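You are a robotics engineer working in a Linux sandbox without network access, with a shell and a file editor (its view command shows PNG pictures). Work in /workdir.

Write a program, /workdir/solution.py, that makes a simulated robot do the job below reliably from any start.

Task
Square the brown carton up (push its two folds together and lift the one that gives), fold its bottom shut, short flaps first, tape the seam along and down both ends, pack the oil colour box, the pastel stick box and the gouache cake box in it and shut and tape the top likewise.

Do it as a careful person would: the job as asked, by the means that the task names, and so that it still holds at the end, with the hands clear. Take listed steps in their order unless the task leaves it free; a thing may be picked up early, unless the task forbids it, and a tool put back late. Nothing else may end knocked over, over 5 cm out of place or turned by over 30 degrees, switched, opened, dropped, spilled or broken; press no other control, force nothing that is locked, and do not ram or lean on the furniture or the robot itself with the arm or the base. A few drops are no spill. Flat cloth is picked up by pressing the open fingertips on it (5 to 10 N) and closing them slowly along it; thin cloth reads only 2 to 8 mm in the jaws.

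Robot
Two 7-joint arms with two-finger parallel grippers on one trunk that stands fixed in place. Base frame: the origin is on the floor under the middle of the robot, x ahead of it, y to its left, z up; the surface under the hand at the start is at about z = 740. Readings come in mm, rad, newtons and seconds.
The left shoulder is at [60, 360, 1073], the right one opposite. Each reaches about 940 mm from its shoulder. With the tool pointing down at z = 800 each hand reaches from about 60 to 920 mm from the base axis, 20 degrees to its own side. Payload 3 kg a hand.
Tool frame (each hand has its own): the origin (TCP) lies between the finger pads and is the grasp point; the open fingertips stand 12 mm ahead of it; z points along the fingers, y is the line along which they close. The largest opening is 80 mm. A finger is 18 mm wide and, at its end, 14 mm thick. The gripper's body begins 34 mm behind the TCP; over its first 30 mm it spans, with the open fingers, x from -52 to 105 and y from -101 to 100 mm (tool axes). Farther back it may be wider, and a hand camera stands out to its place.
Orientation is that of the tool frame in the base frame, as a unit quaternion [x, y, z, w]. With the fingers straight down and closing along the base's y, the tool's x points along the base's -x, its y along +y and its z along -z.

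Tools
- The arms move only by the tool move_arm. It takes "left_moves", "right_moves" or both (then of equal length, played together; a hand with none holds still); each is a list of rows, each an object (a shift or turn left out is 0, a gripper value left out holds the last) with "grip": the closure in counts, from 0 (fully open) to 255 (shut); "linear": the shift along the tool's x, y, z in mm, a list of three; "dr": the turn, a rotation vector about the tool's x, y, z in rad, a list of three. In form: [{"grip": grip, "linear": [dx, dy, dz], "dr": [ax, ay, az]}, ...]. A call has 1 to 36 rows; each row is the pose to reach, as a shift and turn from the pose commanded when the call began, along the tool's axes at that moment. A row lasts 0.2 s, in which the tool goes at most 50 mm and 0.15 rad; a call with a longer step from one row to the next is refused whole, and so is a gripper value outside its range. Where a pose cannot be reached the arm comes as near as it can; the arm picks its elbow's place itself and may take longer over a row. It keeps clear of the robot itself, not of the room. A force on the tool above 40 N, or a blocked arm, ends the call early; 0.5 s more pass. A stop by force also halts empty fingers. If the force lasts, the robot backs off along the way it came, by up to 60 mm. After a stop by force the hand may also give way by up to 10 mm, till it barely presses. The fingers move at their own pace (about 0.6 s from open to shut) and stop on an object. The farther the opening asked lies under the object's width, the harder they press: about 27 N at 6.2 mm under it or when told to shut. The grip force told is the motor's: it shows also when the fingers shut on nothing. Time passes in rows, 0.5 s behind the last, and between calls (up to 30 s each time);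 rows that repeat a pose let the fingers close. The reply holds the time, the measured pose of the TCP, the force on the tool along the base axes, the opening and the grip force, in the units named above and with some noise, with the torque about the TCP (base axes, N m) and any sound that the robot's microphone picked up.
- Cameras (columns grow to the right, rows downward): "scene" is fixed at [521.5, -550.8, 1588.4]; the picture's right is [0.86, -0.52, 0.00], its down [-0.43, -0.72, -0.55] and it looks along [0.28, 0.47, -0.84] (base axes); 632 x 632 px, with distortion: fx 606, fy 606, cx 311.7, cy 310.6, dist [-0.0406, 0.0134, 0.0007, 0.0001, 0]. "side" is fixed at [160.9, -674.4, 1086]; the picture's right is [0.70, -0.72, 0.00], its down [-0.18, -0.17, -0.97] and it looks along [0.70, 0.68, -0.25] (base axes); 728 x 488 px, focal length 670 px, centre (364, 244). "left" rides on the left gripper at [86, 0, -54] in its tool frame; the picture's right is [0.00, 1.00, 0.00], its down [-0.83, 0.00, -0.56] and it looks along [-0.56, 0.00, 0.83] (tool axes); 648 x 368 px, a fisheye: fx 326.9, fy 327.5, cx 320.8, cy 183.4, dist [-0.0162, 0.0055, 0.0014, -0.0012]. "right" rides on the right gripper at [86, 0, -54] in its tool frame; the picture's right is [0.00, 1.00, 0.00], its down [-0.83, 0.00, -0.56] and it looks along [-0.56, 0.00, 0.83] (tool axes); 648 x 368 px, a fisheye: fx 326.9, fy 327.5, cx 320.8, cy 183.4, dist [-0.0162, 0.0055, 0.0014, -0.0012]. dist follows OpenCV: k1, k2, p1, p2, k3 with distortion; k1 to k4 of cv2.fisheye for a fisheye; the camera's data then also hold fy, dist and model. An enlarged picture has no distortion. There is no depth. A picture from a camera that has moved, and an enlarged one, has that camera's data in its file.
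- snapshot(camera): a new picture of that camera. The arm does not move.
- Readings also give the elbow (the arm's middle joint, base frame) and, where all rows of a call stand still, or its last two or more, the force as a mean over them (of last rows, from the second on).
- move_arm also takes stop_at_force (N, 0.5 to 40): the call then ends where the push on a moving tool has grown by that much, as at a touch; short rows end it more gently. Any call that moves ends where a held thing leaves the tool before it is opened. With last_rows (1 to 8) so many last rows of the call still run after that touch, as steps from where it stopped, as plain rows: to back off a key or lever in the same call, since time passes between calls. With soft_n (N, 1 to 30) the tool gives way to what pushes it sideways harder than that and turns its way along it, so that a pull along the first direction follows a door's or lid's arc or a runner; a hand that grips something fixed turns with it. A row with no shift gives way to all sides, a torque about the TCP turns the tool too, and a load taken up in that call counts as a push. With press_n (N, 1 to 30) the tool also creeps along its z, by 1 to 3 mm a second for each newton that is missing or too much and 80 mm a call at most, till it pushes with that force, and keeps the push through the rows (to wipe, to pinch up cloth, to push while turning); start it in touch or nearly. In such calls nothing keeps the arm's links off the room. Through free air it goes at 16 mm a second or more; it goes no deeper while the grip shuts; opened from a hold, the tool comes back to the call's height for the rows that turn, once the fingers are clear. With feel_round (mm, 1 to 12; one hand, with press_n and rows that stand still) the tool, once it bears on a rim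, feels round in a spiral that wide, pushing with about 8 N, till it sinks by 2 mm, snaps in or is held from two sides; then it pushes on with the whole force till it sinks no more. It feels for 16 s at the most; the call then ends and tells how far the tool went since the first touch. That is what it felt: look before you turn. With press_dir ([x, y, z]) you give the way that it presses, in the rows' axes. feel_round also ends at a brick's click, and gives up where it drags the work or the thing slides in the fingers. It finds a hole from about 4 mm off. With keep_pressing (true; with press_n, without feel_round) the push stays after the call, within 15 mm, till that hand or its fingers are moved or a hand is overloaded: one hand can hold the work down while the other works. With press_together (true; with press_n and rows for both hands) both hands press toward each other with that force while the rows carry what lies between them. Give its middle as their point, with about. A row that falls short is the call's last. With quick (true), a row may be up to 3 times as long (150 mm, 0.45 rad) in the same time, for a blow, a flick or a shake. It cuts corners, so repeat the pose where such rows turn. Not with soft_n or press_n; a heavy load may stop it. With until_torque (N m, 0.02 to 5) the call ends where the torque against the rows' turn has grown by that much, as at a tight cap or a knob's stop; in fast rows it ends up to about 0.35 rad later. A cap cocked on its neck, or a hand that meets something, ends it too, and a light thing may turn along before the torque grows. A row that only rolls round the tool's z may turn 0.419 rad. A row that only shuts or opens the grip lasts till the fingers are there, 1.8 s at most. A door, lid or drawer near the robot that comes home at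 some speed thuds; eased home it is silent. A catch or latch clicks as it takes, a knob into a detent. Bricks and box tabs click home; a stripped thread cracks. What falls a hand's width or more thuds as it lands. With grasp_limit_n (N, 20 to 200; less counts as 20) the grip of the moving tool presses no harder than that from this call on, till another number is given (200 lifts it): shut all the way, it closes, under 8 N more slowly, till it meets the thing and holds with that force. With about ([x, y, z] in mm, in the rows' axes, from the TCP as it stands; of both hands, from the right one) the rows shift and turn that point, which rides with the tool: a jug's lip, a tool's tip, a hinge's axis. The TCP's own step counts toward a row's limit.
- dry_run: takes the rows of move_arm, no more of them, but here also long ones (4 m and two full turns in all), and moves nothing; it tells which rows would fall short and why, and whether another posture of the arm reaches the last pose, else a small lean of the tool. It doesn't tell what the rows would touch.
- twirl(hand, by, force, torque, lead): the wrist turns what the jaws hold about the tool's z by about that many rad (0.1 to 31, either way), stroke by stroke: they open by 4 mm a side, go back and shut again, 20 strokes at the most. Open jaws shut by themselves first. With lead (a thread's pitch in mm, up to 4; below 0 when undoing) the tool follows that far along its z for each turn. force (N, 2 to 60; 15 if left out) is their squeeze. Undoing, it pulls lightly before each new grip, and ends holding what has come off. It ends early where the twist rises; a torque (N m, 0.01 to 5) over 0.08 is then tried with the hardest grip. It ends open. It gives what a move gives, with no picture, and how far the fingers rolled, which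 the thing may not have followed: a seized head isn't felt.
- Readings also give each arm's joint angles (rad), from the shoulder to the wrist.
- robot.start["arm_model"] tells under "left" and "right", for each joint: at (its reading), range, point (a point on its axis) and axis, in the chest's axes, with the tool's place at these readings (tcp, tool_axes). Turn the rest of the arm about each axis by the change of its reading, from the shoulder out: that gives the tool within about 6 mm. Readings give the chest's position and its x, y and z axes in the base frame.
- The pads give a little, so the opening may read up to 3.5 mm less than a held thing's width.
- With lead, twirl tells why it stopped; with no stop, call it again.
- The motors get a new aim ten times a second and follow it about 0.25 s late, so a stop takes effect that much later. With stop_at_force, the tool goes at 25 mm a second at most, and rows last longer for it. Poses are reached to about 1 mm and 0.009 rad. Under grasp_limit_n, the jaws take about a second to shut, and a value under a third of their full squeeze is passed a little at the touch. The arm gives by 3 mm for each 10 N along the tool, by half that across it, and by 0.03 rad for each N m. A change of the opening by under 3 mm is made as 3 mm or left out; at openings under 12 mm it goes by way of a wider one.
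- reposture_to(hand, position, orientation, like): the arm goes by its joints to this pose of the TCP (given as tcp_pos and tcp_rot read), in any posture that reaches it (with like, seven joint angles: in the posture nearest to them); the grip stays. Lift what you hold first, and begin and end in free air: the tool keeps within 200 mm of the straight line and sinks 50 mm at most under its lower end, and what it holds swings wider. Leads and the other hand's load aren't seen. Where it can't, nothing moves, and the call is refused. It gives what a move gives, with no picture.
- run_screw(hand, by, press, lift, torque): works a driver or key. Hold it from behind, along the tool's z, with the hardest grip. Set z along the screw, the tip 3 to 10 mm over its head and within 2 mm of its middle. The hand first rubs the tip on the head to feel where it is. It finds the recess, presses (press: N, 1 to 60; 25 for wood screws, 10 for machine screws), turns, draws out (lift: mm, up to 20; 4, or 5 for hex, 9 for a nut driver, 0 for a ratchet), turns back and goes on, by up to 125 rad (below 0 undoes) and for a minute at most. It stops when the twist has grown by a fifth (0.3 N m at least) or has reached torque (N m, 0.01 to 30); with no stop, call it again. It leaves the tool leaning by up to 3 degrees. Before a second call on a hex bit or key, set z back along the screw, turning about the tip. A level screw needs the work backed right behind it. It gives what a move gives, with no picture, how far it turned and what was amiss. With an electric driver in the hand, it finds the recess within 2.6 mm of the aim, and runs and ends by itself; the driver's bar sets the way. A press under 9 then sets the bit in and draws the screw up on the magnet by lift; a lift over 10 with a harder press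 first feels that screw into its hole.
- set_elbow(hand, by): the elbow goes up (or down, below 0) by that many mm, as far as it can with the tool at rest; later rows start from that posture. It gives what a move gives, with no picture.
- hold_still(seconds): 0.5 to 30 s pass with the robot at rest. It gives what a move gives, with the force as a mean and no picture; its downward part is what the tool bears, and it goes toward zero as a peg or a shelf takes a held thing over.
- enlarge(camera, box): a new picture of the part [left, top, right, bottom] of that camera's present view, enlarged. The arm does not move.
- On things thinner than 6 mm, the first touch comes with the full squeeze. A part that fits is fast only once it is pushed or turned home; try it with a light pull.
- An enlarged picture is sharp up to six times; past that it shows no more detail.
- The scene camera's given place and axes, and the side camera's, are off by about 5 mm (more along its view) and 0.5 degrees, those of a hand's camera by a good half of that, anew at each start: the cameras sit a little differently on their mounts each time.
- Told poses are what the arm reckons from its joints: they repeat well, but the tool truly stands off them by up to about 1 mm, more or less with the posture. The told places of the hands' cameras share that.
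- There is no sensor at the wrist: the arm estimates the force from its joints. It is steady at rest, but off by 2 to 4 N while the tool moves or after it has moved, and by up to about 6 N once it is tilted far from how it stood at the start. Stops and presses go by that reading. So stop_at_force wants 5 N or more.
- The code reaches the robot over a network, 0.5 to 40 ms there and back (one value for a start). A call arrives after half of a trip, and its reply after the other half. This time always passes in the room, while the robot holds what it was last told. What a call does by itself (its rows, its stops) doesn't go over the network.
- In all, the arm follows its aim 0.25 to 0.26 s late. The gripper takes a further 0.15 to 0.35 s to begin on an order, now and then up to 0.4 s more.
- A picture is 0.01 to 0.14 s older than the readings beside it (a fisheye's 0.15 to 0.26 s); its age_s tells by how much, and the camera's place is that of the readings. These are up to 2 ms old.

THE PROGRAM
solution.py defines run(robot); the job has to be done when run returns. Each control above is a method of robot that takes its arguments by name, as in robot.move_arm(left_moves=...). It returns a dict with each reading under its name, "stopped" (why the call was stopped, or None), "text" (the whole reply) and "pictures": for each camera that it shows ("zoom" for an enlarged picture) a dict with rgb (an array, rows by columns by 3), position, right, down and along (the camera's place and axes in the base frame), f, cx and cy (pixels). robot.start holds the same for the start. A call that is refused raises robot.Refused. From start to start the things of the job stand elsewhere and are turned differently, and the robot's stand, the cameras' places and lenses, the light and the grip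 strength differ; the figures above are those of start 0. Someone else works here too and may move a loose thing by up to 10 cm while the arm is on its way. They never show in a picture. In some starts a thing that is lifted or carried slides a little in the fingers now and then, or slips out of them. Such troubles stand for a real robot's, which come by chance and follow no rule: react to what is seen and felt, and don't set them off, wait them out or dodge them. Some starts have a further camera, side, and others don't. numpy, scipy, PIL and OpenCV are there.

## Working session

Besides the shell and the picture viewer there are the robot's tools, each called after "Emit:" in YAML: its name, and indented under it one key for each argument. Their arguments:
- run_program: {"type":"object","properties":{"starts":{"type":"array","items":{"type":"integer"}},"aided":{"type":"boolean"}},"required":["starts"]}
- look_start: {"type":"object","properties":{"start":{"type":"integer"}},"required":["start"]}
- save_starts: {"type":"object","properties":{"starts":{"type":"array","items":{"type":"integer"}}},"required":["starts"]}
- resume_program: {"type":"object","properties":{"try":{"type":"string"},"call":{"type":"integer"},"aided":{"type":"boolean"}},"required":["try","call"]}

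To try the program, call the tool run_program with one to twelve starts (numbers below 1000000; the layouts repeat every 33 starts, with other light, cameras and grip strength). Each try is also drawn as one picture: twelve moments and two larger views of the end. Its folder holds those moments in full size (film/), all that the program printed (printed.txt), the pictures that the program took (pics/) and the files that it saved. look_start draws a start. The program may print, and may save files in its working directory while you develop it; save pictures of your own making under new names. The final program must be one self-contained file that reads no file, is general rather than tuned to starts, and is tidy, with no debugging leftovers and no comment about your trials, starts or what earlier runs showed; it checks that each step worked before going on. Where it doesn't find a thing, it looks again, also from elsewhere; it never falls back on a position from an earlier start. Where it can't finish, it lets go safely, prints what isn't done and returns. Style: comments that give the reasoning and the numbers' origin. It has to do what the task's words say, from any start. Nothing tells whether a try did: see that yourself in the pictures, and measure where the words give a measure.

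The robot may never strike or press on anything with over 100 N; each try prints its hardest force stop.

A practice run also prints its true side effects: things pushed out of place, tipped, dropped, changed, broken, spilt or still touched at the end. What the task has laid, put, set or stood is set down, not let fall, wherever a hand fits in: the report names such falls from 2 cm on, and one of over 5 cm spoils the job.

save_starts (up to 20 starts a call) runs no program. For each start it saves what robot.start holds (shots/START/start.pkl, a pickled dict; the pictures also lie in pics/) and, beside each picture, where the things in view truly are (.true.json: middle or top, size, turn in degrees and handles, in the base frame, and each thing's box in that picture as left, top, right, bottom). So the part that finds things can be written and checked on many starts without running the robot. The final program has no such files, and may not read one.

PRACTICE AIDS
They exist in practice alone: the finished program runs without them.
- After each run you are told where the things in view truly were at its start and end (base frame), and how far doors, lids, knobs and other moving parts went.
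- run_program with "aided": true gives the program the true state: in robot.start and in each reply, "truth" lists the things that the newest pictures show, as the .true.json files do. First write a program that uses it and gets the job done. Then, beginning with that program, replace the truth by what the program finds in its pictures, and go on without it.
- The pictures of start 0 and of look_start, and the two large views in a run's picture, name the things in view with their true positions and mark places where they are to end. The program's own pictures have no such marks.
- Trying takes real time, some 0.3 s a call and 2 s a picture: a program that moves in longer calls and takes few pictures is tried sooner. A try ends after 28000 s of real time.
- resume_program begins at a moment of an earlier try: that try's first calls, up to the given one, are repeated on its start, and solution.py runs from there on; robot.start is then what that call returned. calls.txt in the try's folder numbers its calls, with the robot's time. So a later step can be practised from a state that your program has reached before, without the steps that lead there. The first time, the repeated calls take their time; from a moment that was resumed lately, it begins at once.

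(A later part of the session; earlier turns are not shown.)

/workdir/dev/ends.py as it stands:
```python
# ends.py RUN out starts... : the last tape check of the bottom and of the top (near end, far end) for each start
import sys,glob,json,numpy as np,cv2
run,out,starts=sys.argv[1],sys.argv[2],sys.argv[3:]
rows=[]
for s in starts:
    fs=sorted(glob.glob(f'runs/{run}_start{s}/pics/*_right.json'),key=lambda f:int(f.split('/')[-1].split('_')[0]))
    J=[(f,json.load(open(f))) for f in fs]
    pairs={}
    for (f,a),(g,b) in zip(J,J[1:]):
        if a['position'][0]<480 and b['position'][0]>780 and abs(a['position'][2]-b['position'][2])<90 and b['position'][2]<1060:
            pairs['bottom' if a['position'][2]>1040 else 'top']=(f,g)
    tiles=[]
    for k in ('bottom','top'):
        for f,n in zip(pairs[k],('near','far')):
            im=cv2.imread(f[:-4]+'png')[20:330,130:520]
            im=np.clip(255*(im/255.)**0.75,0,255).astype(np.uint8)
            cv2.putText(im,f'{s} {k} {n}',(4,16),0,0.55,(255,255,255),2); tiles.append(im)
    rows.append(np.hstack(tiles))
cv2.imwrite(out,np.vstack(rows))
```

Emit:
run_program:
  starts: [512,513,514,515,516,517,518,519,520,521,522,523]

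```text
start 512: the program ran to its end; ended at 1201 s after 702 calls; force stops 0; side effects: none; picture: runs/090_start512/film.png
truly, at the start (base frame, mm): brown carton middle [727.0, -173.0, 742.0], turned -89.0 degrees; oil colour box middle [649.0, 97.0, 755.0], turned -76.0 degrees; brown carton inside top [685.0, -174.0, 818.0], turned -89.0 degrees; pastel stick box middle [771.0, 123.0, 753.0], turned -89.0 degrees; gouache cake box middle [867.0, 87.0, 751.0], turned -114.0 degrees; brown carton back bottom flap middle [644.0, -324.0, 751.0], turned to 0.0 degrees (shut 90.0, open 0.0); brown carton right bottom flap middle [648.0, -359.0, 744.0], turned to -0.0 degrees (shut 90.0, open 0.0); brown carton front bottom flap middle [641.0, -174.0, 742.0], turned to 0.0 degrees (shut 90.0, open 0.0); brown carton back wall middle [730.0, -323.0, 751.0], turned to 178.0 degrees (shut 90.0, open 0.0); brown carton right wall middle [731.0, -358.0, 744.0], turned to 2.0 degrees (shut 90.0, open 0.0); brown carton left bottom flap middle [644.0, -139.0, 748.0], turned to 0.0 degrees (shut 90.0, open 0.0); red tape gun middle [704.0, -516.0, 769.0], turned 10.0 degrees; brown carton left wall middle [726.0, -138.0, 748.0], turned to 2.0 degrees (shut 90.0, open 0.0); brown carton back top flap middle [816.0, -321.0, 751.0], turned to 0.0 degrees (shut 90.0, open 0.0); brown carton right top flap middle [813.0, -356.0, 744.0], turned to -0.0 degrees (shut 90.0, open 0.0); brown carton front top flap middle [813.0, -171.0, 742.0], turned to 0.0 degrees (shut 90.0, open 0.0)
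truly, at the end (base frame, mm): brown carton middle [639.0, 55.0, 790.0], turned -6.0 degrees; oil colour box middle [634.0, -20.0, 758.0], turned -97.0 degrees; brown carton inside top [630.0, -21.0, 748.0], turned -6.0 degrees; pastel stick box middle [634.0, -22.0, 786.0], turned -96.0 degrees; gouache cake box middle [634.0, -20.0, 810.0], turned 83.0 degrees; red tape gun middle [699.0, -517.0, 769.0], turned 7.0 degrees; brown carton back top flap middle [626.0, -60.0, 838.0], turned to 90.3 degrees (shut 90.0, open 0.0); brown carton back wall middle [622.0, -98.0, 790.0], turned to 90.3 degrees (shut 90.0, open 0.0)
truly, parts that move: brown carton back bottom flap turns from 90 (shut) to 0 (open) degrees: 0 at the start, -1.8 to 90.3 on the way, 90 at the end; brown carton right bottom flap turns from 90 (shut) to 0 (open) degrees: -0 at the start, -0 to 118.9 on the way, 89.7 at the end; brown carton front bottom flap turns from 90 (shut) to 0 (open) degrees: 0 at the start, -4.1 to 90.3 on the way, 90 at the end; brown carton back wall turns from 90 (shut) to 0 (open) degrees: 178 at the start, 47 to 178 on the way, 90.3 at the end; brown carton right wall turns from 90 (shut) to 0 (open) degrees: 2 at the start, 2 to 133 on the way, 89.7 at the end; brown carton left bottom flap turns from 90 (shut) to 0 (open) degrees: 0 at the start, 0 to 114.4 on the way, 89.7 at the end; brown carton left wall turns from 90 (shut) to 0 (open) degrees: 2 at the start, 2 to 133 on the way, 89.7 at the end; brown carton back top flap turns from 90 (shut) to 0 (open) degrees: 0 at the start, -51.2 to 90.3 on the way, 90.3 at the end
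The carton is packed, shut and taped.

start 513: the program ran to its end; ended at 1127 s after 662 calls; force stops 0; side effects: none; picture: runs/090_start513/film.png
truly, at the start (base frame, mm): brown carton middle [598.0, -238.0, 742.0], turned -17.0 degrees; oil colour box middle [773.0, 143.0, 755.0], turned -133.0 degrees; brown carton inside top [585.0, -278.0, 818.0], turned -17.0 degrees; pastel stick box middle [550.0, 135.0, 753.0], turned -157.0 degrees; gouache cake box middle [696.0, 22.0, 751.0], turned 19.0 degrees; brown carton left bottom flap middle [540.0, -306.0, 748.0], turned to 0.0 degrees (shut 90.0, open 0.0); red tape gun middle [654.0, -516.0, 769.0], turned 10.0 degrees; brown carton front bottom flap middle [572.0, -320.0, 742.0], turned to 0.0 degrees (shut 90.0, open 0.0); brown carton back bottom flap middle [715.0, -365.0, 751.0], turned to 0.0 degrees (shut 90.0, open 0.0); brown carton left wall middle [564.0, -227.0, 748.0], turned to 2.0 degrees (shut 90.0, open 0.0); brown carton right bottom flap middle [750.0, -372.0, 744.0], turned to -0.0 degrees (shut 90.0, open 0.0); brown carton back wall middle [741.0, -283.0, 751.0], turned to 178.0 degrees (shut 90.0, open 0.0); brown carton left top flap middle [589.0, -148.0, 748.0], turned to 0.0 degrees (shut 90.0, open 0.0); brown carton front top flap middle [624.0, -155.0, 742.0], turned to 0.0 degrees (shut 90.0, open 0.0); brown carton back top flap middle [767.0, -200.0, 751.0], turned to 0.0 degrees (shut 90.0, open 0.0); brown carton right top flap middle [799.0, -214.0, 744.0], turned to -0.0 degrees (shut 90.0, open 0.0)
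truly, at the end (base frame, mm): brown carton middle [637.0, 56.0, 790.0], turned -6.0 degrees; oil colour box middle [628.0, -22.0, 758.0], turned 84.0 degrees; brown carton inside top [628.0, -20.0, 748.0], turned -6.0 degrees; pastel stick box middle [628.0, -20.0, 786.0], turned 84.0 degrees; gouache cake box middle [629.0, -21.0, 810.0], turned -96.0 degrees; red tape gun middle [648.0, -520.0, 769.0], turned 6.0 degrees; brown carton back top flap middle [627.0, -59.0, 838.0], turned to 90.3 degrees (shut 90.0, open 0.0); brown carton back wall middle [623.0, -97.0, 790.0], turned to 91.1 degrees (shut 90.0, open 0.0)
truly, parts that move: brown carton left bottom flap turns from 90 (shut) to 0 (open) degrees: 0 at the start, 0 to 118.8 on the way, 89.7 at the end; brown carton front bottom flap turns from 90 (shut) to 0 (open) degrees: 0 at the start, -5.3 to 90.3 on the way, 90 at the end; brown carton back bottom flap turns from 90 (shut) to 0 (open) degrees: 0 at the start, -1.9 to 90.3 on the way, 90 at the end; brown carton left wall turns from 90 (shut) to 0 (open) degrees: 2 at the start, 2 to 132.7 on the way, 88.9 at the end; brown carton right bottom flap turns from 90 (shut) to 0 (open) degrees: -0 at the start, -0 to 119.6 on the way, 89.7 at the end; brown carton back wall turns from 90 (shut) to 0 (open) degrees: 178 at the start, 47.3 to 178 on the way, 91.1 at the end; brown carton left top flap turns from 90 (shut) to 0 (open) degrees: 0 at the start, 0 to 115.5 on the way, 90 at the end; brown carton front top flap turns from 90 (shut) to 0 (open) degrees: 0 at the start, -53.7 to 90.3 on the way, 90.3 at the end
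The carton is packed, shut and taped.

start 514: the program ran to its end; ended at 1193 s after 689 calls; force stops 0; side effects: none; picture: runs/090_start514/film.png
truly, at the start (base frame, mm): brown carton middle [647.0, -56.0, 742.0], turned -85.0 degrees; oil colour box middle [631.0, 221.0, 755.0], turned 144.0 degrees; brown carton inside top [605.0, -59.0, 818.0], turned -85.0 degrees; pastel stick box middle [826.0, 142.0, 753.0], turned 179.0 degrees; gouache cake box middle [799.0, 238.0, 751.0], turned 25.0 degrees; brown carton back bottom flap middle [573.0, -212.0, 751.0], turned to 0.0 degrees (shut 90.0, open 0.0); brown carton right bottom flap middle [580.0, -247.0, 744.0], turned to -0.0 degrees (shut 90.0, open 0.0); brown carton back wall middle [659.0, -205.0, 751.0], turned to 178.0 degrees (shut 90.0, open 0.0); brown carton front bottom flap middle [561.0, -63.0, 742.0], turned to 0.0 degrees (shut 90.0, open 0.0); brown carton right wall middle [662.0, -241.0, 744.0], turned to 2.0 degrees (shut 90.0, open 0.0); brown carton left bottom flap middle [562.0, -28.0, 748.0], turned to 0.0 degrees (shut 90.0, open 0.0); brown carton left wall middle [644.0, -21.0, 748.0], turned to 2.0 degrees (shut 90.0, open 0.0); brown carton back top flap middle [745.0, -199.0, 751.0], turned to 0.0 degrees (shut 90.0, open 0.0); brown carton right top flap middle [744.0, -234.0, 744.0], turned to -0.0 degrees (shut 90.0, open 0.0); brown carton front top flap middle [733.0, -49.0, 742.0], turned to 0.0 degrees (shut 90.0, open 0.0); brown carton left top flap middle [727.0, -14.0, 748.0], turned to 0.0 degrees (shut 90.0, open 0.0)
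truly, at the end (base frame, mm): brown carton middle [683.0, 24.0, 790.0], turned -6.0 degrees; oil colour box middle [675.0, -53.0, 758.0], turned 84.0 degrees; brown carton inside top [674.0, -52.0, 748.0], turned -6.0 degrees; pastel stick box middle [676.0, -52.0, 786.0], turned 84.0 degrees; gouache cake box middle [675.0, -51.0, 810.0], turned -96.0 degrees; brown carton back top flap middle [673.0, -91.0, 838.0], turned to 90.3 degrees (shut 90.0, open 0.0); brown carton back wall middle [669.0, -129.0, 790.0], turned to 91.1 degrees (shut 90.0, open 0.0); red tape gun middle [751.0, -465.0, 769.0], turned 8.0 degrees; brown carton left top flap middle [603.0, -44.0, 834.0], turned to 90.0 degrees (shut 90.0, open 0.0)
truly, parts that move: brown carton back bottom flap turns from 90 (shut) to 0 (open) degrees: 0 at the start, -2 to 90.3 on the way, 90 at the end; brown carton right bottom flap turns from 90 (shut) to 0 (open) degrees: -0 at the start, -0 to 123.1 on the way, 89.7 at the end; brown carton back wall turns from 90 (shut) to 0 (open) degrees: 178 at the start, 46.6 to 178 on the way, 91.1 at the end; brown carton front bottom flap turns from 90 (shut) to 0 (open) degrees: 0 at the start, -6.9 to 90.3 on the way, 90 at the end; brown carton right wall turns from 90 (shut) to 0 (open) degrees: 2 at the start, 2 to 133.4 on the way, 88.9 at the end; brown carton left bottom flap turns from 90 (shut) to 0 (open) degrees: 0 at the start, 0 to 117.9 on the way, 89.7 at the end; brown carton left wall turns from 90 (shut) to 0 (open) degrees: 2 at the start, 2 to 133.4 on the way, 88.9 at the end; brown carton back top flap turns from 90 (shut) to 0 (open) degrees: 0 at the start, -53.4 to 90.3 on the way, 90.3 at the end
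The carton is packed, shut and taped.

start 515: the program ran to its end; ended at 867 s after 521 calls; force stops 0; side effects: none; picture: runs/090_start515/film.png
truly, at the start (base frame, mm): brown carton middle [673.0, -258.0, 742.0], turned -106.0 degrees; oil colour box middle [519.0, -57.0, 755.0], turned -106.0 degrees; brown carton inside top [632.0, -246.0, 818.0], turned -106.0 degrees; pastel stick box middle [618.0, -47.0, 753.0], turned -79.0 degrees; gouache cake box middle [748.0, -6.0, 751.0], turned 128.0 degrees; brown carton back bottom flap middle [549.0, -379.0, 751.0], turned to 0.0 degrees (shut 90.0, open 0.0); brown carton right bottom flap middle [543.0, -414.0, 744.0], turned to -0.0 degrees (shut 90.0, open 0.0); brown carton back wall middle [632.0, -402.0, 751.0], turned to 178.0 degrees (shut 90.0, open 0.0); brown carton right wall middle [623.0, -436.0, 744.0], turned to 2.0 degrees (shut 90.0, open 0.0); brown carton back top flap middle [715.0, -425.0, 751.0], turned to 0.0 degrees (shut 90.0, open 0.0); brown carton right top flap middle [702.0, -458.0, 744.0], turned to -0.0 degrees (shut 90.0, open 0.0); brown carton front bottom flap middle [590.0, -234.0, 742.0], turned to 0.0 degrees (shut 90.0, open 0.0); brown carton left bottom flap middle [603.0, -202.0, 748.0], turned to 0.0 degrees (shut 90.0, open 0.0); brown carton left wall middle [682.0, -224.0, 748.0], turned to 2.0 degrees (shut 90.0, open 0.0); red tape gun middle [654.0, -616.0, 769.0], turned 10.0 degrees; brown carton front top flap middle [756.0, -281.0, 742.0], turned to 0.0 degrees (shut 90.0, open 0.0)
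truly, at the end (base frame, mm): brown carton middle [638.0, 57.0, 790.0], turned -6.0 degrees; oil colour box middle [632.0, -19.0, 758.0], turned -96.0 degrees; brown carton inside top [630.0, -20.0, 748.0], turned -6.0 degrees; pastel stick box middle [633.0, -18.0, 786.0], turned 85.0 degrees; gouache cake box middle [633.0, -18.0, 810.0], turned -96.0 degrees; brown carton back top flap middle [628.0, -58.0, 838.0], turned to 90.3 degrees (shut 90.0, open 0.0); red tape gun middle [652.0, -607.0, 769.0], turned 5.0 degrees; brown carton back wall middle [624.0, -96.0, 790.0], turned to 91.0 degrees (shut 90.0, open 0.0)
truly, parts that move: brown carton back bottom flap turns from 90 (shut) to 0 (open) degrees: 0 at the start, -1.9 to 90.3 on the way, 90 at the end; brown carton right bottom flap turns from 90 (shut) to 0 (open) degrees: -0 at the start, -0 to 120 on the way, 89.7 at the end; brown carton back wall turns from 90 (shut) to 0 (open) degrees: 178 at the start, 47.1 to 178 on the way, 91 at the end; brown carton right wall turns from 90 (shut) to 0 (open) degrees: 2 at the start, 2 to 132.9 on the way, 89 at the end; brown carton back top flap turns from 90 (shut) to 0 (open) degrees: 0 at the start, -52.9 to 90.3 on the way, 90.3 at the end; brown carton right top flap turns from 90 (shut) to 0 (open) degrees: -0 at the start, -0 to 117.4 on the way, 90 at the end; brown carton front bottom flap turns from 90 (shut) to 0 (open) degrees: 0 at the start, -6.7 to 90.3 on the way, 90 at the end; brown carton left bottom flap turns from 90 (shut) to 0 (open) degrees: 0 at the start, 0 to 116.7 on the way, 89.7 at the end
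The carton is packed, shut and taped.

start 516: the program ran to its end; ended at 869 s after 501 calls; force stops 0; side effects: none; picture: runs/090_start516/film.png
truly, at the start (base frame, mm): brown carton middle [697.0, -133.0, 742.0], turned -82.0 degrees; oil colour box middle [562.0, 24.0, 755.0], turned 85.0 degrees; brown carton inside top [655.0, -139.0, 818.0], turned -82.0 degrees; pastel stick box middle [816.0, 39.0, 753.0], turned -85.0 degrees; gouache cake box middle [776.0, 147.0, 751.0], turned -173.0 degrees; brown carton back bottom flap middle [633.0, -294.0, 751.0], turned to 0.0 degrees (shut 90.0, open 0.0); brown carton front bottom flap middle [612.0, -146.0, 742.0], turned to 0.0 degrees (shut 90.0, open 0.0); brown carton right bottom flap middle [642.0, -328.0, 744.0], turned to -0.0 degrees (shut 90.0, open 0.0); brown carton left bottom flap middle [611.0, -110.0, 748.0], turned to 0.0 degrees (shut 90.0, open 0.0); brown carton back wall middle [719.0, -282.0, 751.0], turned to 178.0 degrees (shut 90.0, open 0.0); brown carton right wall middle [724.0, -317.0, 744.0], turned to 2.0 degrees (shut 90.0, open 0.0); brown carton left wall middle [692.0, -99.0, 748.0], turned to 2.0 degrees (shut 90.0, open 0.0); brown carton back top flap middle [804.0, -269.0, 751.0], turned to 0.0 degrees (shut 90.0, open 0.0); brown carton right top flap middle [805.0, -305.0, 744.0], turned to -0.0 degrees (shut 90.0, open 0.0); brown carton front top flap middle [783.0, -121.0, 742.0], turned to 0.0 degrees (shut 90.0, open 0.0); brown carton left top flap middle [774.0, -87.0, 748.0], turned to 0.0 degrees (shut 90.0, open 0.0)
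truly, at the end (base frame, mm): brown carton middle [633.0, 57.0, 790.0], turned -6.0 degrees; oil colour box middle [628.0, -18.0, 758.0], turned 85.0 degrees; brown carton inside top [625.0, -19.0, 748.0], turned -6.0 degrees; pastel stick box middle [628.0, -19.0, 786.0], turned -96.0 degrees; gouache cake box middle [628.0, -19.0, 810.0], turned -96.0 degrees; brown carton back top flap middle [624.0, -58.0, 838.0], turned to 90.3 degrees (shut 90.0, open 0.0); brown carton back wall middle [620.0, -96.0, 790.0], turned to 91.2 degrees (shut 90.0, open 0.0); red tape gun middle [704.0, -564.0, 769.0], turned 2.0 degrees
truly, parts that move: brown carton back bottom flap turns from 90 (shut) to 0 (open) degrees: 0 at the start, -1.9 to 90.3 on the way, 90 at the end; brown carton front bottom flap turns from 90 (shut) to 0 (open) degrees: 0 at the start, -7.1 to 90.3 on the way, 90 at the end; brown carton right bottom flap turns from 90 (shut) to 0 (open) degrees: -0 at the start, -0 to 120.1 on the way, 89.7 at the end; brown carton left bottom flap turns from 90 (shut) to 0 (open) degrees: 0 at the start, 0 to 119.5 on the way, 89.7 at the end; brown carton back wall turns from 90 (shut) to 0 (open) degrees: 178 at the start, 47.8 to 178 on the way, 91.2 at the end; brown carton right wall turns from 90 (shut) to 0 (open) degrees: 2 at the start, 2 to 132.2 on the way, 88.8 at the end; brown carton left wall turns from 90 (shut) to 0 (open) degrees: 2 at the start, 2 to 132.2 on the way, 88.8 at the end; brown carton back top flap turns from 90 (shut) to 0 (open) degrees: 0 at the start, -53.3 to 90.3 on the way, 90.3 at the end
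The carton is packed, shut and taped.

start 517: the program ran to its end; ended at 1165 s after 689 calls; force stops 0; side effects: none; picture: runs/090_start517/film.png
truly, at the start (base frame, mm): brown carton middle [662.0, -113.0, 742.0], turned -105.0 degrees; oil colour box middle [590.0, 132.0, 755.0], turned -66.0 degrees; brown carton inside top [621.0, -102.0, 818.0], turned -105.0 degrees; pastel stick box middle [707.0, 161.0, 753.0], turned -57.0 degrees; gouache cake box middle [832.0, 183.0, 751.0], turned -77.0 degrees; brown carton back bottom flap middle [540.0, -236.0, 751.0], turned to 0.0 degrees (shut 90.0, open 0.0); brown carton right bottom flap middle [535.0, -271.0, 744.0], turned to -0.0 degrees (shut 90.0, open 0.0); brown carton back wall middle [623.0, -258.0, 751.0], turned to 178.0 degrees (shut 90.0, open 0.0); brown carton right wall middle [614.0, -292.0, 744.0], turned to 2.0 degrees (shut 90.0, open 0.0); brown carton front bottom flap middle [578.0, -91.0, 742.0], turned to 0.0 degrees (shut 90.0, open 0.0); brown carton left bottom flap middle [591.0, -58.0, 748.0], turned to 0.0 degrees (shut 90.0, open 0.0); brown carton back top flap middle [707.0, -279.0, 751.0], turned to 0.0 degrees (shut 90.0, open 0.0); brown carton right top flap middle [694.0, -312.0, 744.0], turned to -0.0 degrees (shut 90.0, open 0.0); brown carton left wall middle [670.0, -79.0, 748.0], turned to 2.0 degrees (shut 90.0, open 0.0); brown carton front top flap middle [745.0, -134.0, 742.0], turned to 0.0 degrees (shut 90.0, open 0.0); brown carton left top flap middle [750.0, -100.0, 748.0], turned to 0.0 degrees (shut 90.0, open 0.0)
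truly, at the end (base frame, mm): brown carton middle [640.0, 56.0, 790.0], turned -6.0 degrees; oil colour box middle [635.0, -20.0, 758.0], turned -96.0 degrees; brown carton inside top [632.0, -20.0, 748.0], turned -6.0 degrees; pastel stick box middle [635.0, -19.0, 786.0], turned -96.0 degrees; gouache cake box middle [636.0, -20.0, 810.0], turned -96.0 degrees; red tape gun middle [708.0, -470.0, 769.0], turned 9.0 degrees; brown carton back top flap middle [629.0, -59.0, 838.0], turned to 90.3 degrees (shut 90.0, open 0.0); brown carton back wall middle [625.0, -97.0, 790.0], turned to 90.8 degrees (shut 90.0, open 0.0)
truly, parts that move: brown carton back bottom flap turns from 90 (shut) to 0 (open) degrees: 0 at the start, -1.8 to 90.3 on the way, 90 at the end; brown carton right bottom flap turns from 90 (shut) to 0 (open) degrees: -0 at the start, -0 to 119.7 on the way, 89.7 at the end; brown carton back wall turns from 90 (shut) to 0 (open) degrees: 178 at the start, 48 to 178 on the way, 90.8 at the end; brown carton right wall turns from 90 (shut) to 0 (open) degrees: 2 at the start, 2 to 132 on the way, 89.2 at the end; brown carton front bottom flap turns from 90 (shut) to 0 (open) degrees: 0 at the start, -7 to 90.3 on the way, 90 at the end; brown carton left bottom flap turns from 90 (shut) to 0 (open) degrees: 0 at the start, 0 to 114.9 on the way, 89.7 at the end; brown carton back top flap turns from 90 (shut) to 0 (open) degrees: 0 at the start, -51.8 to 90.3 on the way, 90.3 at the end; brown carton right top flap turns from 90 (shut) to 0 (open) degrees: -0 at the start, -0 to 117.3 on the way, 90 at the end
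The oil colour box slipped from the left hand.
The carton is packed, shut and taped.

start 518: the program ran to its end; ended at 1380 s after 809 calls; force stops 0; side effects: none; picture: runs/090_start518/film.png
truly, at the start (base frame, mm): brown carton middle [675.0, -85.0, 742.0], turned -90.0 degrees; oil colour box middle [626.0, 223.0, 755.0], turned 42.0 degrees; brown carton inside top [633.0, -85.0, 818.0], turned -90.0 degrees; pastel stick box middle [867.0, 157.0, 753.0], turned 64.0 degrees; gouache cake box middle [730.0, 188.0, 751.0], turned -84.0 degrees; brown carton back bottom flap middle [589.0, -235.0, 751.0], turned to 0.0 degrees (shut 90.0, open 0.0); brown carton back wall middle [675.0, -235.0, 751.0], turned to 178.0 degrees (shut 90.0, open 0.0); brown carton right bottom flap middle [593.0, -270.0, 744.0], turned to -0.0 degrees (shut 90.0, open 0.0); brown carton right wall middle [675.0, -270.0, 744.0], turned to 2.0 degrees (shut 90.0, open 0.0); brown carton front bottom flap middle [589.0, -85.0, 742.0], turned to 0.0 degrees (shut 90.0, open 0.0); brown carton left bottom flap middle [593.0, -50.0, 748.0], turned to 0.0 degrees (shut 90.0, open 0.0); brown carton back top flap middle [761.0, -235.0, 751.0], turned to 0.0 degrees (shut 90.0, open 0.0); brown carton left wall middle [675.0, -50.0, 748.0], turned to 2.0 degrees (shut 90.0, open 0.0); brown carton right top flap middle [757.0, -270.0, 744.0], turned to -0.0 degrees (shut 90.0, open 0.0); brown carton front top flap middle [761.0, -85.0, 742.0], turned to 0.0 degrees (shut 90.0, open 0.0); brown carton left top flap middle [757.0, -50.0, 748.0], turned to 0.0 degrees (shut 90.0, open 0.0)
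truly, at the end (base frame, mm): brown carton middle [637.0, 57.0, 790.0], turned -6.0 degrees; oil colour box middle [629.0, -20.0, 758.0], turned -96.0 degrees; brown carton inside top [629.0, -20.0, 748.0], turned -6.0 degrees; pastel stick box middle [630.0, -19.0, 786.0], turned -96.0 degrees; gouache cake box middle [629.0, -19.0, 810.0], turned -96.0 degrees; red tape gun middle [701.0, -462.0, 769.0], turned 1.0 degrees; brown carton back top flap middle [626.0, -58.0, 838.0], turned to 90.3 degrees (shut 90.0, open 0.0); brown carton back wall middle [622.0, -96.0, 790.0], turned to 90.6 degrees (shut 90.0, open 0.0)
truly, parts that move: brown carton back bottom flap turns from 90 (shut) to 0 (open) degrees: 0 at the start, -1.9 to 90.3 on the way, 90 at the end; brown carton back wall turns from 90 (shut) to 0 (open) degrees: 178 at the start, 47 to 178 on the way, 90.6 at the end; brown carton right bottom flap turns from 90 (shut) to 0 (open) degrees: -0 at the start, -0 to 116.5 on the way, 89.7 at the end; brown carton right wall turns from 90 (shut) to 0 (open) degrees: 2 at the start, 2 to 133 on the way, 89.4 at the end; brown carton front bottom flap turns from 90 (shut) to 0 (open) degrees: 0 at the start, -6.7 to 90.3 on the way, 90 at the end; brown carton left bottom flap turns from 90 (shut) to 0 (open) degrees: 0 at the start, 0 to 118 on the way, 89.7 at the end; brown carton back top flap turns from 90 (shut) to 0 (open) degrees: 0 at the start, -52.9 to 90.3 on the way, 90.3 at the end; brown carton left wall turns from 90 (shut) to 0 (open) degrees: 2 at the start, 2 to 133 on the way, 89.4 at the end
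The gouache cake box slipped from the left hand.
While shutting and taping its top: no tape came off the roll
While shutting and taping its top: the tape gun is not in its place
The carton is packed, shut and taped.

start 519: the program ran to its end; ended at 1230 s after 698 calls; force stops 0; side effects: none; picture: runs/090_start519/film.png
truly, at the start (base frame, mm): brown carton middle [725.0, -235.0, 742.0], turned -90.0 degrees; oil colour box middle [628.0, 60.0, 755.0], turned -39.0 degrees; brown carton inside top [683.0, -235.0, 818.0], turned -90.0 degrees; pastel stick box middle [605.0, -68.0, 753.0], turned -94.0 degrees; gouache cake box middle [826.0, 48.0, 751.0], turned 85.0 degrees; brown carton back bottom flap middle [639.0, -385.0, 751.0], turned to 0.0 degrees (shut 90.0, open 0.0); brown carton front bottom flap middle [639.0, -235.0, 742.0], turned to 0.0 degrees (shut 90.0, open 0.0); brown carton right bottom flap middle [642.0, -420.0, 744.0], turned to -0.0 degrees (shut 90.0, open 0.0); brown carton left bottom flap middle [643.0, -200.0, 748.0], turned to 0.0 degrees (shut 90.0, open 0.0); brown carton back wall middle [725.0, -385.0, 751.0], turned to 178.0 degrees (shut 90.0, open 0.0); brown carton right wall middle [725.0, -420.0, 744.0], turned to 2.0 degrees (shut 90.0, open 0.0); brown carton left wall middle [725.0, -200.0, 748.0], turned to 2.0 degrees (shut 90.0, open 0.0)
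truly, at the end (base frame, mm): brown carton middle [681.0, 25.0, 790.0], turned -6.0 degrees; oil colour box middle [673.0, -53.0, 758.0], turned 84.0 degrees; brown carton inside top [673.0, -51.0, 748.0], turned -6.0 degrees; pastel stick box middle [675.0, -50.0, 786.0], turned -96.0 degrees; gouache cake box middle [675.0, -52.0, 810.0], turned 84.0 degrees; brown carton back top flap middle [672.0, -90.0, 838.0], turned to 90.3 degrees (shut 90.0, open 0.0); brown carton back wall middle [668.0, -128.0, 790.0], turned to 91.2 degrees (shut 90.0, open 0.0); brown carton left top flap middle [601.0, -43.0, 834.0], turned to 90.0 degrees (shut 90.0, open 0.0)
truly, parts that move: brown carton back bottom flap turns from 90 (shut) to 0 (open) degrees: 0 at the start, -1.9 to 90.3 on the way, 90 at the end; brown carton front bottom flap turns from 90 (shut) to 0 (open) degrees: 0 at the start, -3.3 to 90.3 on the way, 90 at the end; brown carton right bottom flap turns from 90 (shut) to 0 (open) degrees: -0 at the start, -0 to 118.6 on the way, 89.7 at the end; brown carton left bottom flap turns from 90 (shut) to 0 (open) degrees: 0 at the start, 0 to 115.5 on the way, 89.7 at the end; brown carton back wall turns from 90 (shut) to 0 (open) degrees: 178 at the start, 46.2 to 178 on the way, 91.2 at the end; brown carton right wall turns from 90 (shut) to 0 (open) degrees: 2 at the start, 2 to 133.8 on the way, 88.8 at the end; brown carton left wall turns from 90 (shut) to 0 (open) degrees: 2 at the start, 2 to 133.8 on the way, 88.8 at the end; brown carton left top flap turns from 90 (shut) to 0 (open) degrees: 0 at the start, 0 to 117.1 on the way, 90 at the end
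The oil colour box slipped from the left hand.
While squaring the carton up: the carton does not open
The carton is packed, shut and taped.

start 520: the program ran to its end; ended at 1155 s after 677 calls; force stops 0; side effects: none; picture: runs/090_start520/film.png
truly, at the start (base frame, mm): brown carton middle [675.0, -57.0, 742.0], turned -77.0 degrees; oil colour box middle [542.0, 97.0, 755.0], turned -91.0 degrees; brown carton inside top [634.0, -67.0, 818.0], turned -77.0 degrees; pastel stick box middle [812.0, 149.0, 753.0], turned 37.0 degrees; gouache cake box middle [631.0, 243.0, 751.0], turned 142.0 degrees; brown carton back bottom flap middle [626.0, -223.0, 751.0], turned to 0.0 degrees (shut 90.0, open 0.0); brown carton right bottom flap middle [638.0, -256.0, 744.0], turned to -0.0 degrees (shut 90.0, open 0.0); brown carton front bottom flap middle [591.0, -77.0, 742.0], turned to 0.0 degrees (shut 90.0, open 0.0); brown carton back wall middle [710.0, -203.0, 751.0], turned to 178.0 degrees (shut 90.0, open 0.0); brown carton right wall middle [718.0, -237.0, 744.0], turned to 2.0 degrees (shut 90.0, open 0.0); brown carton left bottom flap middle [587.0, -42.0, 748.0], turned to 0.0 degrees (shut 90.0, open 0.0); brown carton left wall middle [667.0, -23.0, 748.0], turned to 2.0 degrees (shut 90.0, open 0.0); brown carton back top flap middle [794.0, -183.0, 751.0], turned to 0.0 degrees (shut 90.0, open 0.0); brown carton right top flap middle [798.0, -218.0, 744.0], turned to -0.0 degrees (shut 90.0, open 0.0); red tape gun middle [704.0, -466.0, 769.0], turned 10.0 degrees; brown carton front top flap middle [759.0, -37.0, 742.0], turned to 0.0 degrees (shut 90.0, open 0.0)
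truly, at the end (base frame, mm): brown carton middle [638.0, 56.0, 790.0], turned -6.0 degrees; oil colour box middle [635.0, -19.0, 758.0], turned 84.0 degrees; brown carton inside top [630.0, -20.0, 748.0], turned -6.0 degrees; pastel stick box middle [635.0, -19.0, 786.0], turned -96.0 degrees; gouache cake box middle [634.0, -18.0, 810.0], turned 84.0 degrees; red tape gun middle [707.0, -465.0, 769.0], turned 9.0 degrees; brown carton back top flap middle [628.0, -59.0, 838.0], turned to 90.3 degrees (shut 90.0, open 0.0); brown carton back wall middle [624.0, -97.0, 790.0], turned to 91.0 degrees (shut 90.0, open 0.0)
truly, parts that move: brown carton back bottom flap turns from 90 (shut) to 0 (open) degrees: 0 at the start, -1.9 to 90.3 on the way, 90 at the end; brown carton right bottom flap turns from 90 (shut) to 0 (open) degrees: -0 at the start, -0 to 121.3 on the way, 89.7 at the end; brown carton front bottom flap turns from 90 (shut) to 0 (open) degrees: 0 at the start, -8.8 to 90.3 on the way, 90 at the end; brown carton back wall turns from 90 (shut) to 0 (open) degrees: 178 at the start, 46.9 to 178 on the way, 91 at the end; brown carton right wall turns from 90 (shut) to 0 (open) degrees: 2 at the start, 2 to 133.1 on the way, 89 at the end; brown carton left bottom flap turns from 90 (shut) to 0 (open) degrees: 0 at the start, 0 to 121.3 on the way, 89.7 at the end; brown carton left wall turns from 90 (shut) to 0 (open) degrees: 2 at the start, 2 to 133.1 on the way, 89 at the end; brown carton back top flap turns from 90 (shut) to 0 (open) degrees: 0 at the start, -52.3 to 90.3 on the way, 90.3 at the end
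The carton is packed, shut and taped.

start 521: the program ran to its end; ended at 1198 s after 702 calls; force stops 0; side effects: none; picture: runs/090_start521/film.png
truly, at the start (base frame, mm): brown carton middle [690.0, -196.0, 742.0], turned -55.0 degrees; oil colour box middle [640.0, 28.0, 755.0], turned -66.0 degrees; brown carton inside top [656.0, -220.0, 818.0], turned -55.0 degrees; pastel stick box middle [794.0, -25.0, 753.0], turned 179.0 degrees; gouache cake box middle [848.0, 99.0, 751.0], turned 65.0 degrees; brown carton left bottom flap middle [602.0, -214.0, 748.0], turned to 0.0 degrees (shut 90.0, open 0.0); brown carton front bottom flap middle [619.0, -245.0, 742.0], turned to 0.0 degrees (shut 90.0, open 0.0); brown carton back bottom flap middle [704.0, -368.0, 751.0], turned to 0.0 degrees (shut 90.0, open 0.0); brown carton left wall middle [670.0, -167.0, 748.0], turned to 2.0 degrees (shut 90.0, open 0.0); brown carton right bottom flap middle [728.0, -395.0, 744.0], turned to -0.0 degrees (shut 90.0, open 0.0); brown carton left top flap middle [738.0, -120.0, 748.0], turned to 0.0 degrees (shut 90.0, open 0.0); brown carton back wall middle [775.0, -319.0, 751.0], turned to 178.0 degrees (shut 90.0, open 0.0); brown carton right wall middle [796.0, -348.0, 744.0], turned to 2.0 degrees (shut 90.0, open 0.0); brown carton front top flap middle [761.0, -147.0, 742.0], turned to 0.0 degrees (shut 90.0, open 0.0); brown carton back top flap middle [846.0, -270.0, 751.0], turned to 0.0 degrees (shut 90.0, open 0.0); brown carton right top flap middle [863.0, -301.0, 744.0], turned to -0.0 degrees (shut 90.0, open 0.0)
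truly, at the end (base frame, mm): brown carton middle [686.0, 25.0, 790.0], turned -6.0 degrees; oil colour box middle [678.0, -53.0, 758.0], turned -96.0 degrees; brown carton inside top [678.0, -51.0, 748.0], turned -6.0 degrees; pastel stick box middle [678.0, -53.0, 786.0], turned 84.0 degrees; gouache cake box middle [678.0, -53.0, 810.0], turned 84.0 degrees; brown carton back top flap middle [677.0, -90.0, 838.0], turned to 90.3 degrees (shut 90.0, open 0.0); brown carton back wall middle [673.0, -128.0, 790.0], turned to 91.4 degrees (shut 90.0, open 0.0); brown carton left top flap middle [606.0, -43.0, 834.0], turned to 90.0 degrees (shut 90.0, open 0.0)
truly, parts that move: brown carton left bottom flap turns from 90 (shut) to 0 (open) degrees: 0 at the start, 0 to 117.9 on the way, 89.7 at the end; brown carton front bottom flap turns from 90 (shut) to 0 (open) degrees: 0 at the start, -7.6 to 90.3 on the way, 90 at the end; brown carton back bottom flap turns from 90 (shut) to 0 (open) degrees: 0 at the start, -1.8 to 90.3 on the way, 90 at the end; brown carton left wall turns from 90 (shut) to 0 (open) degrees: 2 at the start, 2 to 132.5 on the way, 88.6 at the end; brown carton right bottom flap turns from 90 (shut) to 0 (open) degrees: -0 at the start, -0 to 116.8 on the way, 89.7 at the end; brown carton left top flap turns from 90 (shut) to 0 (open) degrees: 0 at the start, 0 to 115.5 on the way, 90 at the end; brown carton back wall turns from 90 (shut) to 0 (open) degrees: 178 at the start, 47.5 to 178 on the way, 91.4 at the end; brown carton right wall turns from 90 (shut) to 0 (open) degrees: 2 at the start, 2 to 132.5 on the way, 88.6 at the end
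The oil colour box slipped from the left hand.
The carton is packed, shut and taped.

start 522: the program ran to its end; ended at 1150 s after 668 calls; force stops 0; side effects: none; picture: runs/090_start522/film.png
truly, at the start (base frame, mm): brown carton middle [587.0, -211.0, 742.0], turned 3.0 degrees; oil colour box middle [614.0, -2.0, 755.0], turned 74.0 degrees; brown carton inside top [589.0, -253.0, 818.0], turned 3.0 degrees; pastel stick box middle [848.0, 84.0, 753.0], turned -115.0 degrees; gouache cake box middle [591.0, 144.0, 751.0], turned -14.0 degrees; brown carton left bottom flap middle [557.0, -295.0, 748.0], turned to 0.0 degrees (shut 90.0, open 0.0); brown carton front bottom flap middle [592.0, -297.0, 742.0], turned to 0.0 degrees (shut 90.0, open 0.0); brown carton left wall middle [552.0, -213.0, 748.0], turned to 2.0 degrees (shut 90.0, open 0.0); red tape gun middle [654.0, -516.0, 769.0], turned 10.0 degrees; brown carton left top flap middle [547.0, -131.0, 748.0], turned to 0.0 degrees (shut 90.0, open 0.0); brown carton back bottom flap middle [742.0, -288.0, 751.0], turned to 0.0 degrees (shut 90.0, open 0.0); brown carton front top flap middle [582.0, -125.0, 742.0], turned to 0.0 degrees (shut 90.0, open 0.0); brown carton back wall middle [737.0, -202.0, 751.0], turned to 178.0 degrees (shut 90.0, open 0.0); brown carton right bottom flap middle [776.0, -283.0, 744.0], turned to -0.0 degrees (shut 90.0, open 0.0); brown carton back top flap middle [732.0, -116.0, 751.0], turned to 0.0 degrees (shut 90.0, open 0.0)
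truly, at the end (base frame, mm): brown carton middle [638.0, 57.0, 790.0], turned -6.0 degrees; oil colour box middle [632.0, -19.0, 758.0], turned -96.0 degrees; pastel stick box middle [633.0, -18.0, 786.0], turned 81.0 degrees; gouache cake box middle [632.0, -19.0, 810.0], turned -96.0 degrees; red tape gun middle [653.0, -518.0, 769.0], turned 9.0 degrees; brown carton back top flap middle [627.0, -58.0, 838.0], turned to 90.3 degrees (shut 90.0, open 0.0); brown carton back wall middle [622.0, -96.0, 790.0], turned to 90.5 degrees (shut 90.0, open 0.0)
truly, parts that move: brown carton left bottom flap turns from 90 (shut) to 0 (open) degrees: 0 at the start, 0 to 118.4 on the way, 89.7 at the end; brown carton front bottom flap turns from 90 (shut) to 0 (open) degrees: 0 at the start, -6.6 to 90.3 on the way, 90 at the end; brown carton left wall turns from 90 (shut) to 0 (open) degrees: 2 at the start, 2 to 133.4 on the way, 89.5 at the end; brown carton left top flap turns from 90 (shut) to 0 (open) degrees: 0 at the start, 0 to 119.4 on the way, 90 at the end; brown carton back bottom flap turns from 90 (shut) to 0 (open) degrees: 0 at the start, -1.9 to 90.3 on the way, 90 at the end; brown carton front top flap turns from 90 (shut) to 0 (open) degrees: 0 at the start, -52 to 90.3 on the way, 90.3 at the end; brown carton back wall turns from 90 (shut) to 0 (open) degrees: 178 at the start, 46.6 to 178 on the way, 90.5 at the end; brown carton right bottom flap turns from 90 (shut) to 0 (open) degrees: -0 at the start, -0 to 121.1 on the way, 89.7 at the end
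The carton is packed, shut and taped.

start 523: the program ran to its end; ended at 1133 s after 664 calls; force stops 0; side effects: none; picture: runs/090_start523/film.png
truly, at the start (base frame, mm): brown carton middle [675.0, -185.0, 742.0], turned -90.0 degrees; oil colour box middle [568.0, 102.0, 755.0], turned -33.0 degrees; brown carton inside top [633.0, -185.0, 818.0], turned -90.0 degrees; pastel stick box middle [690.0, 30.0, 753.0], turned -95.0 degrees; gouache cake box middle [835.0, 37.0, 751.0], turned -111.0 degrees; brown carton back bottom flap middle [589.0, -335.0, 751.0], turned to 0.0 degrees (shut 90.0, open 0.0); brown carton right bottom flap middle [593.0, -370.0, 744.0], turned to -0.0 degrees (shut 90.0, open 0.0); brown carton back wall middle [675.0, -335.0, 751.0], turned to 178.0 degrees (shut 90.0, open 0.0); brown carton right wall middle [675.0, -370.0, 744.0], turned to 2.0 degrees (shut 90.0, open 0.0); brown carton front bottom flap middle [589.0, -185.0, 742.0], turned to 0.0 degrees (shut 90.0, open 0.0); brown carton left bottom flap middle [593.0, -150.0, 748.0], turned to 0.0 degrees (shut 90.0, open 0.0); brown carton left wall middle [675.0, -150.0, 748.0], turned to 2.0 degrees (shut 90.0, open 0.0); brown carton back top flap middle [761.0, -335.0, 751.0], turned to 0.0 degrees (shut 90.0, open 0.0); brown carton right top flap middle [757.0, -370.0, 744.0], turned to -0.0 degrees (shut 90.0, open 0.0); brown carton front top flap middle [761.0, -185.0, 742.0], turned to 0.0 degrees (shut 90.0, open 0.0); red tape gun middle [704.0, -566.0, 769.0], turned 10.0 degrees
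truly, at the end (base frame, mm): brown carton middle [638.0, 56.0, 790.0], turned -6.0 degrees; oil colour box middle [634.0, -18.0, 758.0], turned -96.0 degrees; brown carton inside top [630.0, -20.0, 748.0], turned -6.0 degrees; pastel stick box middle [634.0, -20.0, 786.0], turned 84.0 degrees; gouache cake box middle [633.0, -17.0, 810.0], turned -96.0 degrees; brown carton back top flap middle [627.0, -59.0, 838.0], turned to 90.3 degrees (shut 90.0, open 0.0); brown carton back wall middle [623.0, -97.0, 790.0], turned to 90.6 degrees (shut 90.0, open 0.0); red tape gun middle [706.0, -558.0, 769.0], turned 1.0 degrees
truly, parts that move: brown carton back bottom flap turns from 90 (shut) to 0 (open) degrees: 0 at the start, -1.9 to 90.3 on the way, 90 at the end; brown carton right bottom flap turns from 90 (shut) to 0 (open) degrees: -0 at the start, -0 to 120.2 on the way, 89.7 at the end; brown carton back wall turns from 90 (shut) to 0 (open) degrees: 178 at the start, 47.1 to 178 on the way, 90.6 at the end; brown carton right wall turns from 90 (shut) to 0 (open) degrees: 2 at the start, 2 to 132.9 on the way, 89.4 at the end; brown carton front bottom flap turns from 90 (shut) to 0 (open) degrees: 0 at the start, -3.6 to 90.3 on the way, 90 at the end; brown carton left bottom flap turns from 90 (shut) to 0 (open) degrees: 0 at the start, 0 to 116.8 on the way, 89.7 at the end; brown carton left wall turns from 90 (shut) to 0 (open) degrees: 2 at the start, 2 to 132.9 on the way, 89.4 at the end; brown carton back top flap turns from 90 (shut) to 0 (open) degrees: 0 at the start, -52.4 to 90.3 on the way, 90.3 at the end
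The carton is packed, shut and taped.
```

```bash
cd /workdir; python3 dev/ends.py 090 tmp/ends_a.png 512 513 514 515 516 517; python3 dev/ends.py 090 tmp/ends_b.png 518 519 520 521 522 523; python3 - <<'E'
import cv2,numpy as np
a,b=(cv2.resize(cv2.imread(f'tmp/ends_{k}.png'),None,fx=.5,fy=.5,interpolation=cv2.INTER_AREA) for k in 'ab')
cv2.imwrite('tmp/ends_090.png',np.hstack([a,b]))
import glob,json
fs=sorted(glob.glob('runs/090_start519/pics/*.png'),key=lambda f:int(f.split('/')[-1].split('_')[0]))
print([f.split('/')[-1][:-4] for f in fs][:60])
E
```

```text
['000_scene', '000_left', '000_right', '000_side', '004_left', '005_right', '009_left', '010_right', '014_left', '015_right', '024_left', '033_left', '037_left', '050_left', '054_left', '068_left', '073_left', '083_left', '087_left', '100_left', '106_right', '116_right', '126_right', '135_right', '157_left', '158_right', '176_left', '177_right', '199_left', '200_right', '217_left', '218_right', '240_left', '241_right', '258_left', '259_right', '280_left', '281_right', '297_left', '298_right', '326_left', '327_right', '343_left', '344_right', '364_left', '365_right', '382_left', '383_right', '392_left', '393_right', '401_left', '402_right', '411_left', '412_right', '420_left', '421_right', '432_left', '433_right', '454_left', '455_right']
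```

View /workdir/tmp/ends_090.png

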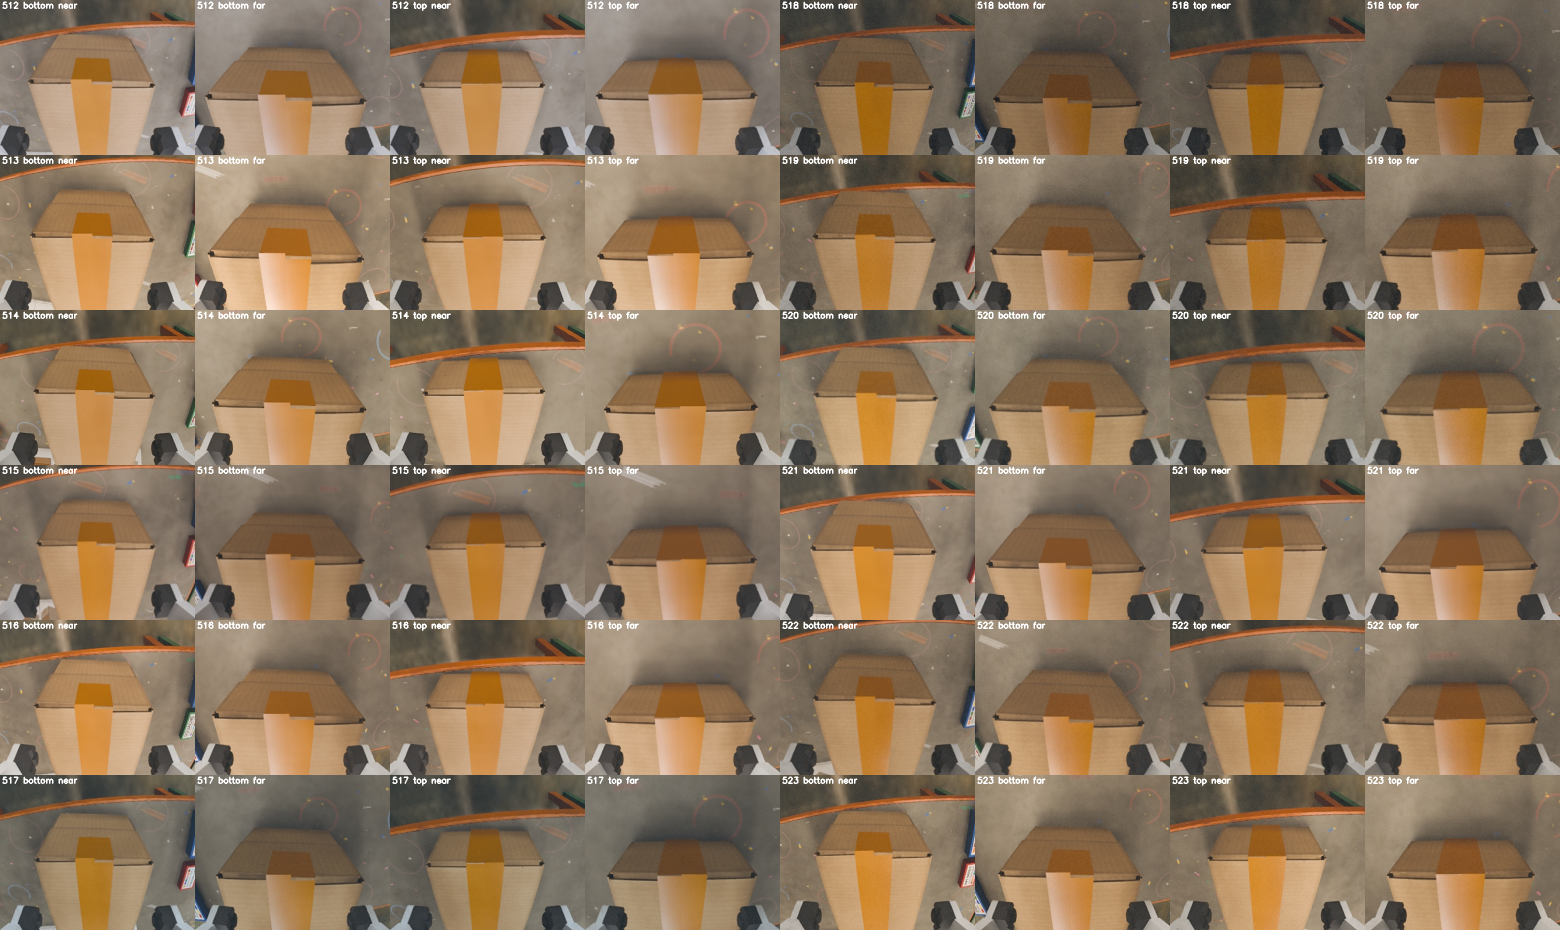

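```bash
cd /workdir; python3 - <<'E'
import cv2,numpy as np
names=['135_right','158_right','177_right','200_right','218_right','241_right','259_right','281_right','298_right','327_right','344_right','365_right']
t=[]
for n in names:
    im=cv2.resize(cv2.imread(f'runs/090_start519/pics/{n}.png'),None,fx=.6,fy=.6,interpolation=cv2.INTER_AREA); cv2.putText(im,n,(4,16),0,.55,(255,255,255),2); t.append(im)
cv2.imwrite('tmp/s519.png',np.vstack([np.hstack(t[i:i+4]) for i in (0,4,8)]))
E
sed -n 125,160p runs/090_start519/calls.txt | tr '\n' ';'
```

```text
125 182.5 s reposture_to;126 183.4 s move_arm;127 185.8 s move_arm;128 188.8 s move_arm;129 189.8 s hold_still;130 189.8 s snapshot;131 189.9 s snapshot;132 191.2 s move_arm;133 192.9 s move_arm;134 193.7 s move_arm;135 196.7 s move_arm;136 200.4 s move_arm;137 205.7 s move_arm;138 207.6 s move_arm;139 210.3 s move_arm;140 211.0 s move_arm;141 212.1 s move_arm;142 213.2 s move_arm;143 216.3 s move_arm;144 218.6 s move_arm;145 219.6 s hold_still;146 219.6 s snapshot;147 219.7 s snapshot;148 221.0 s move_arm;149 222.7 s move_arm;150 224.2 s move_arm;151 226.5 s move_arm;152 229.6 s move_arm;153 231.0 s move_arm;154 232.9 s move_arm;155 233.8 s move_arm;156 239.8 s move_arm;157 243.9 s move_arm;158 247.2 s move_arm;159 249.7 s move_arm;160 252.0 s move_arm;
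```

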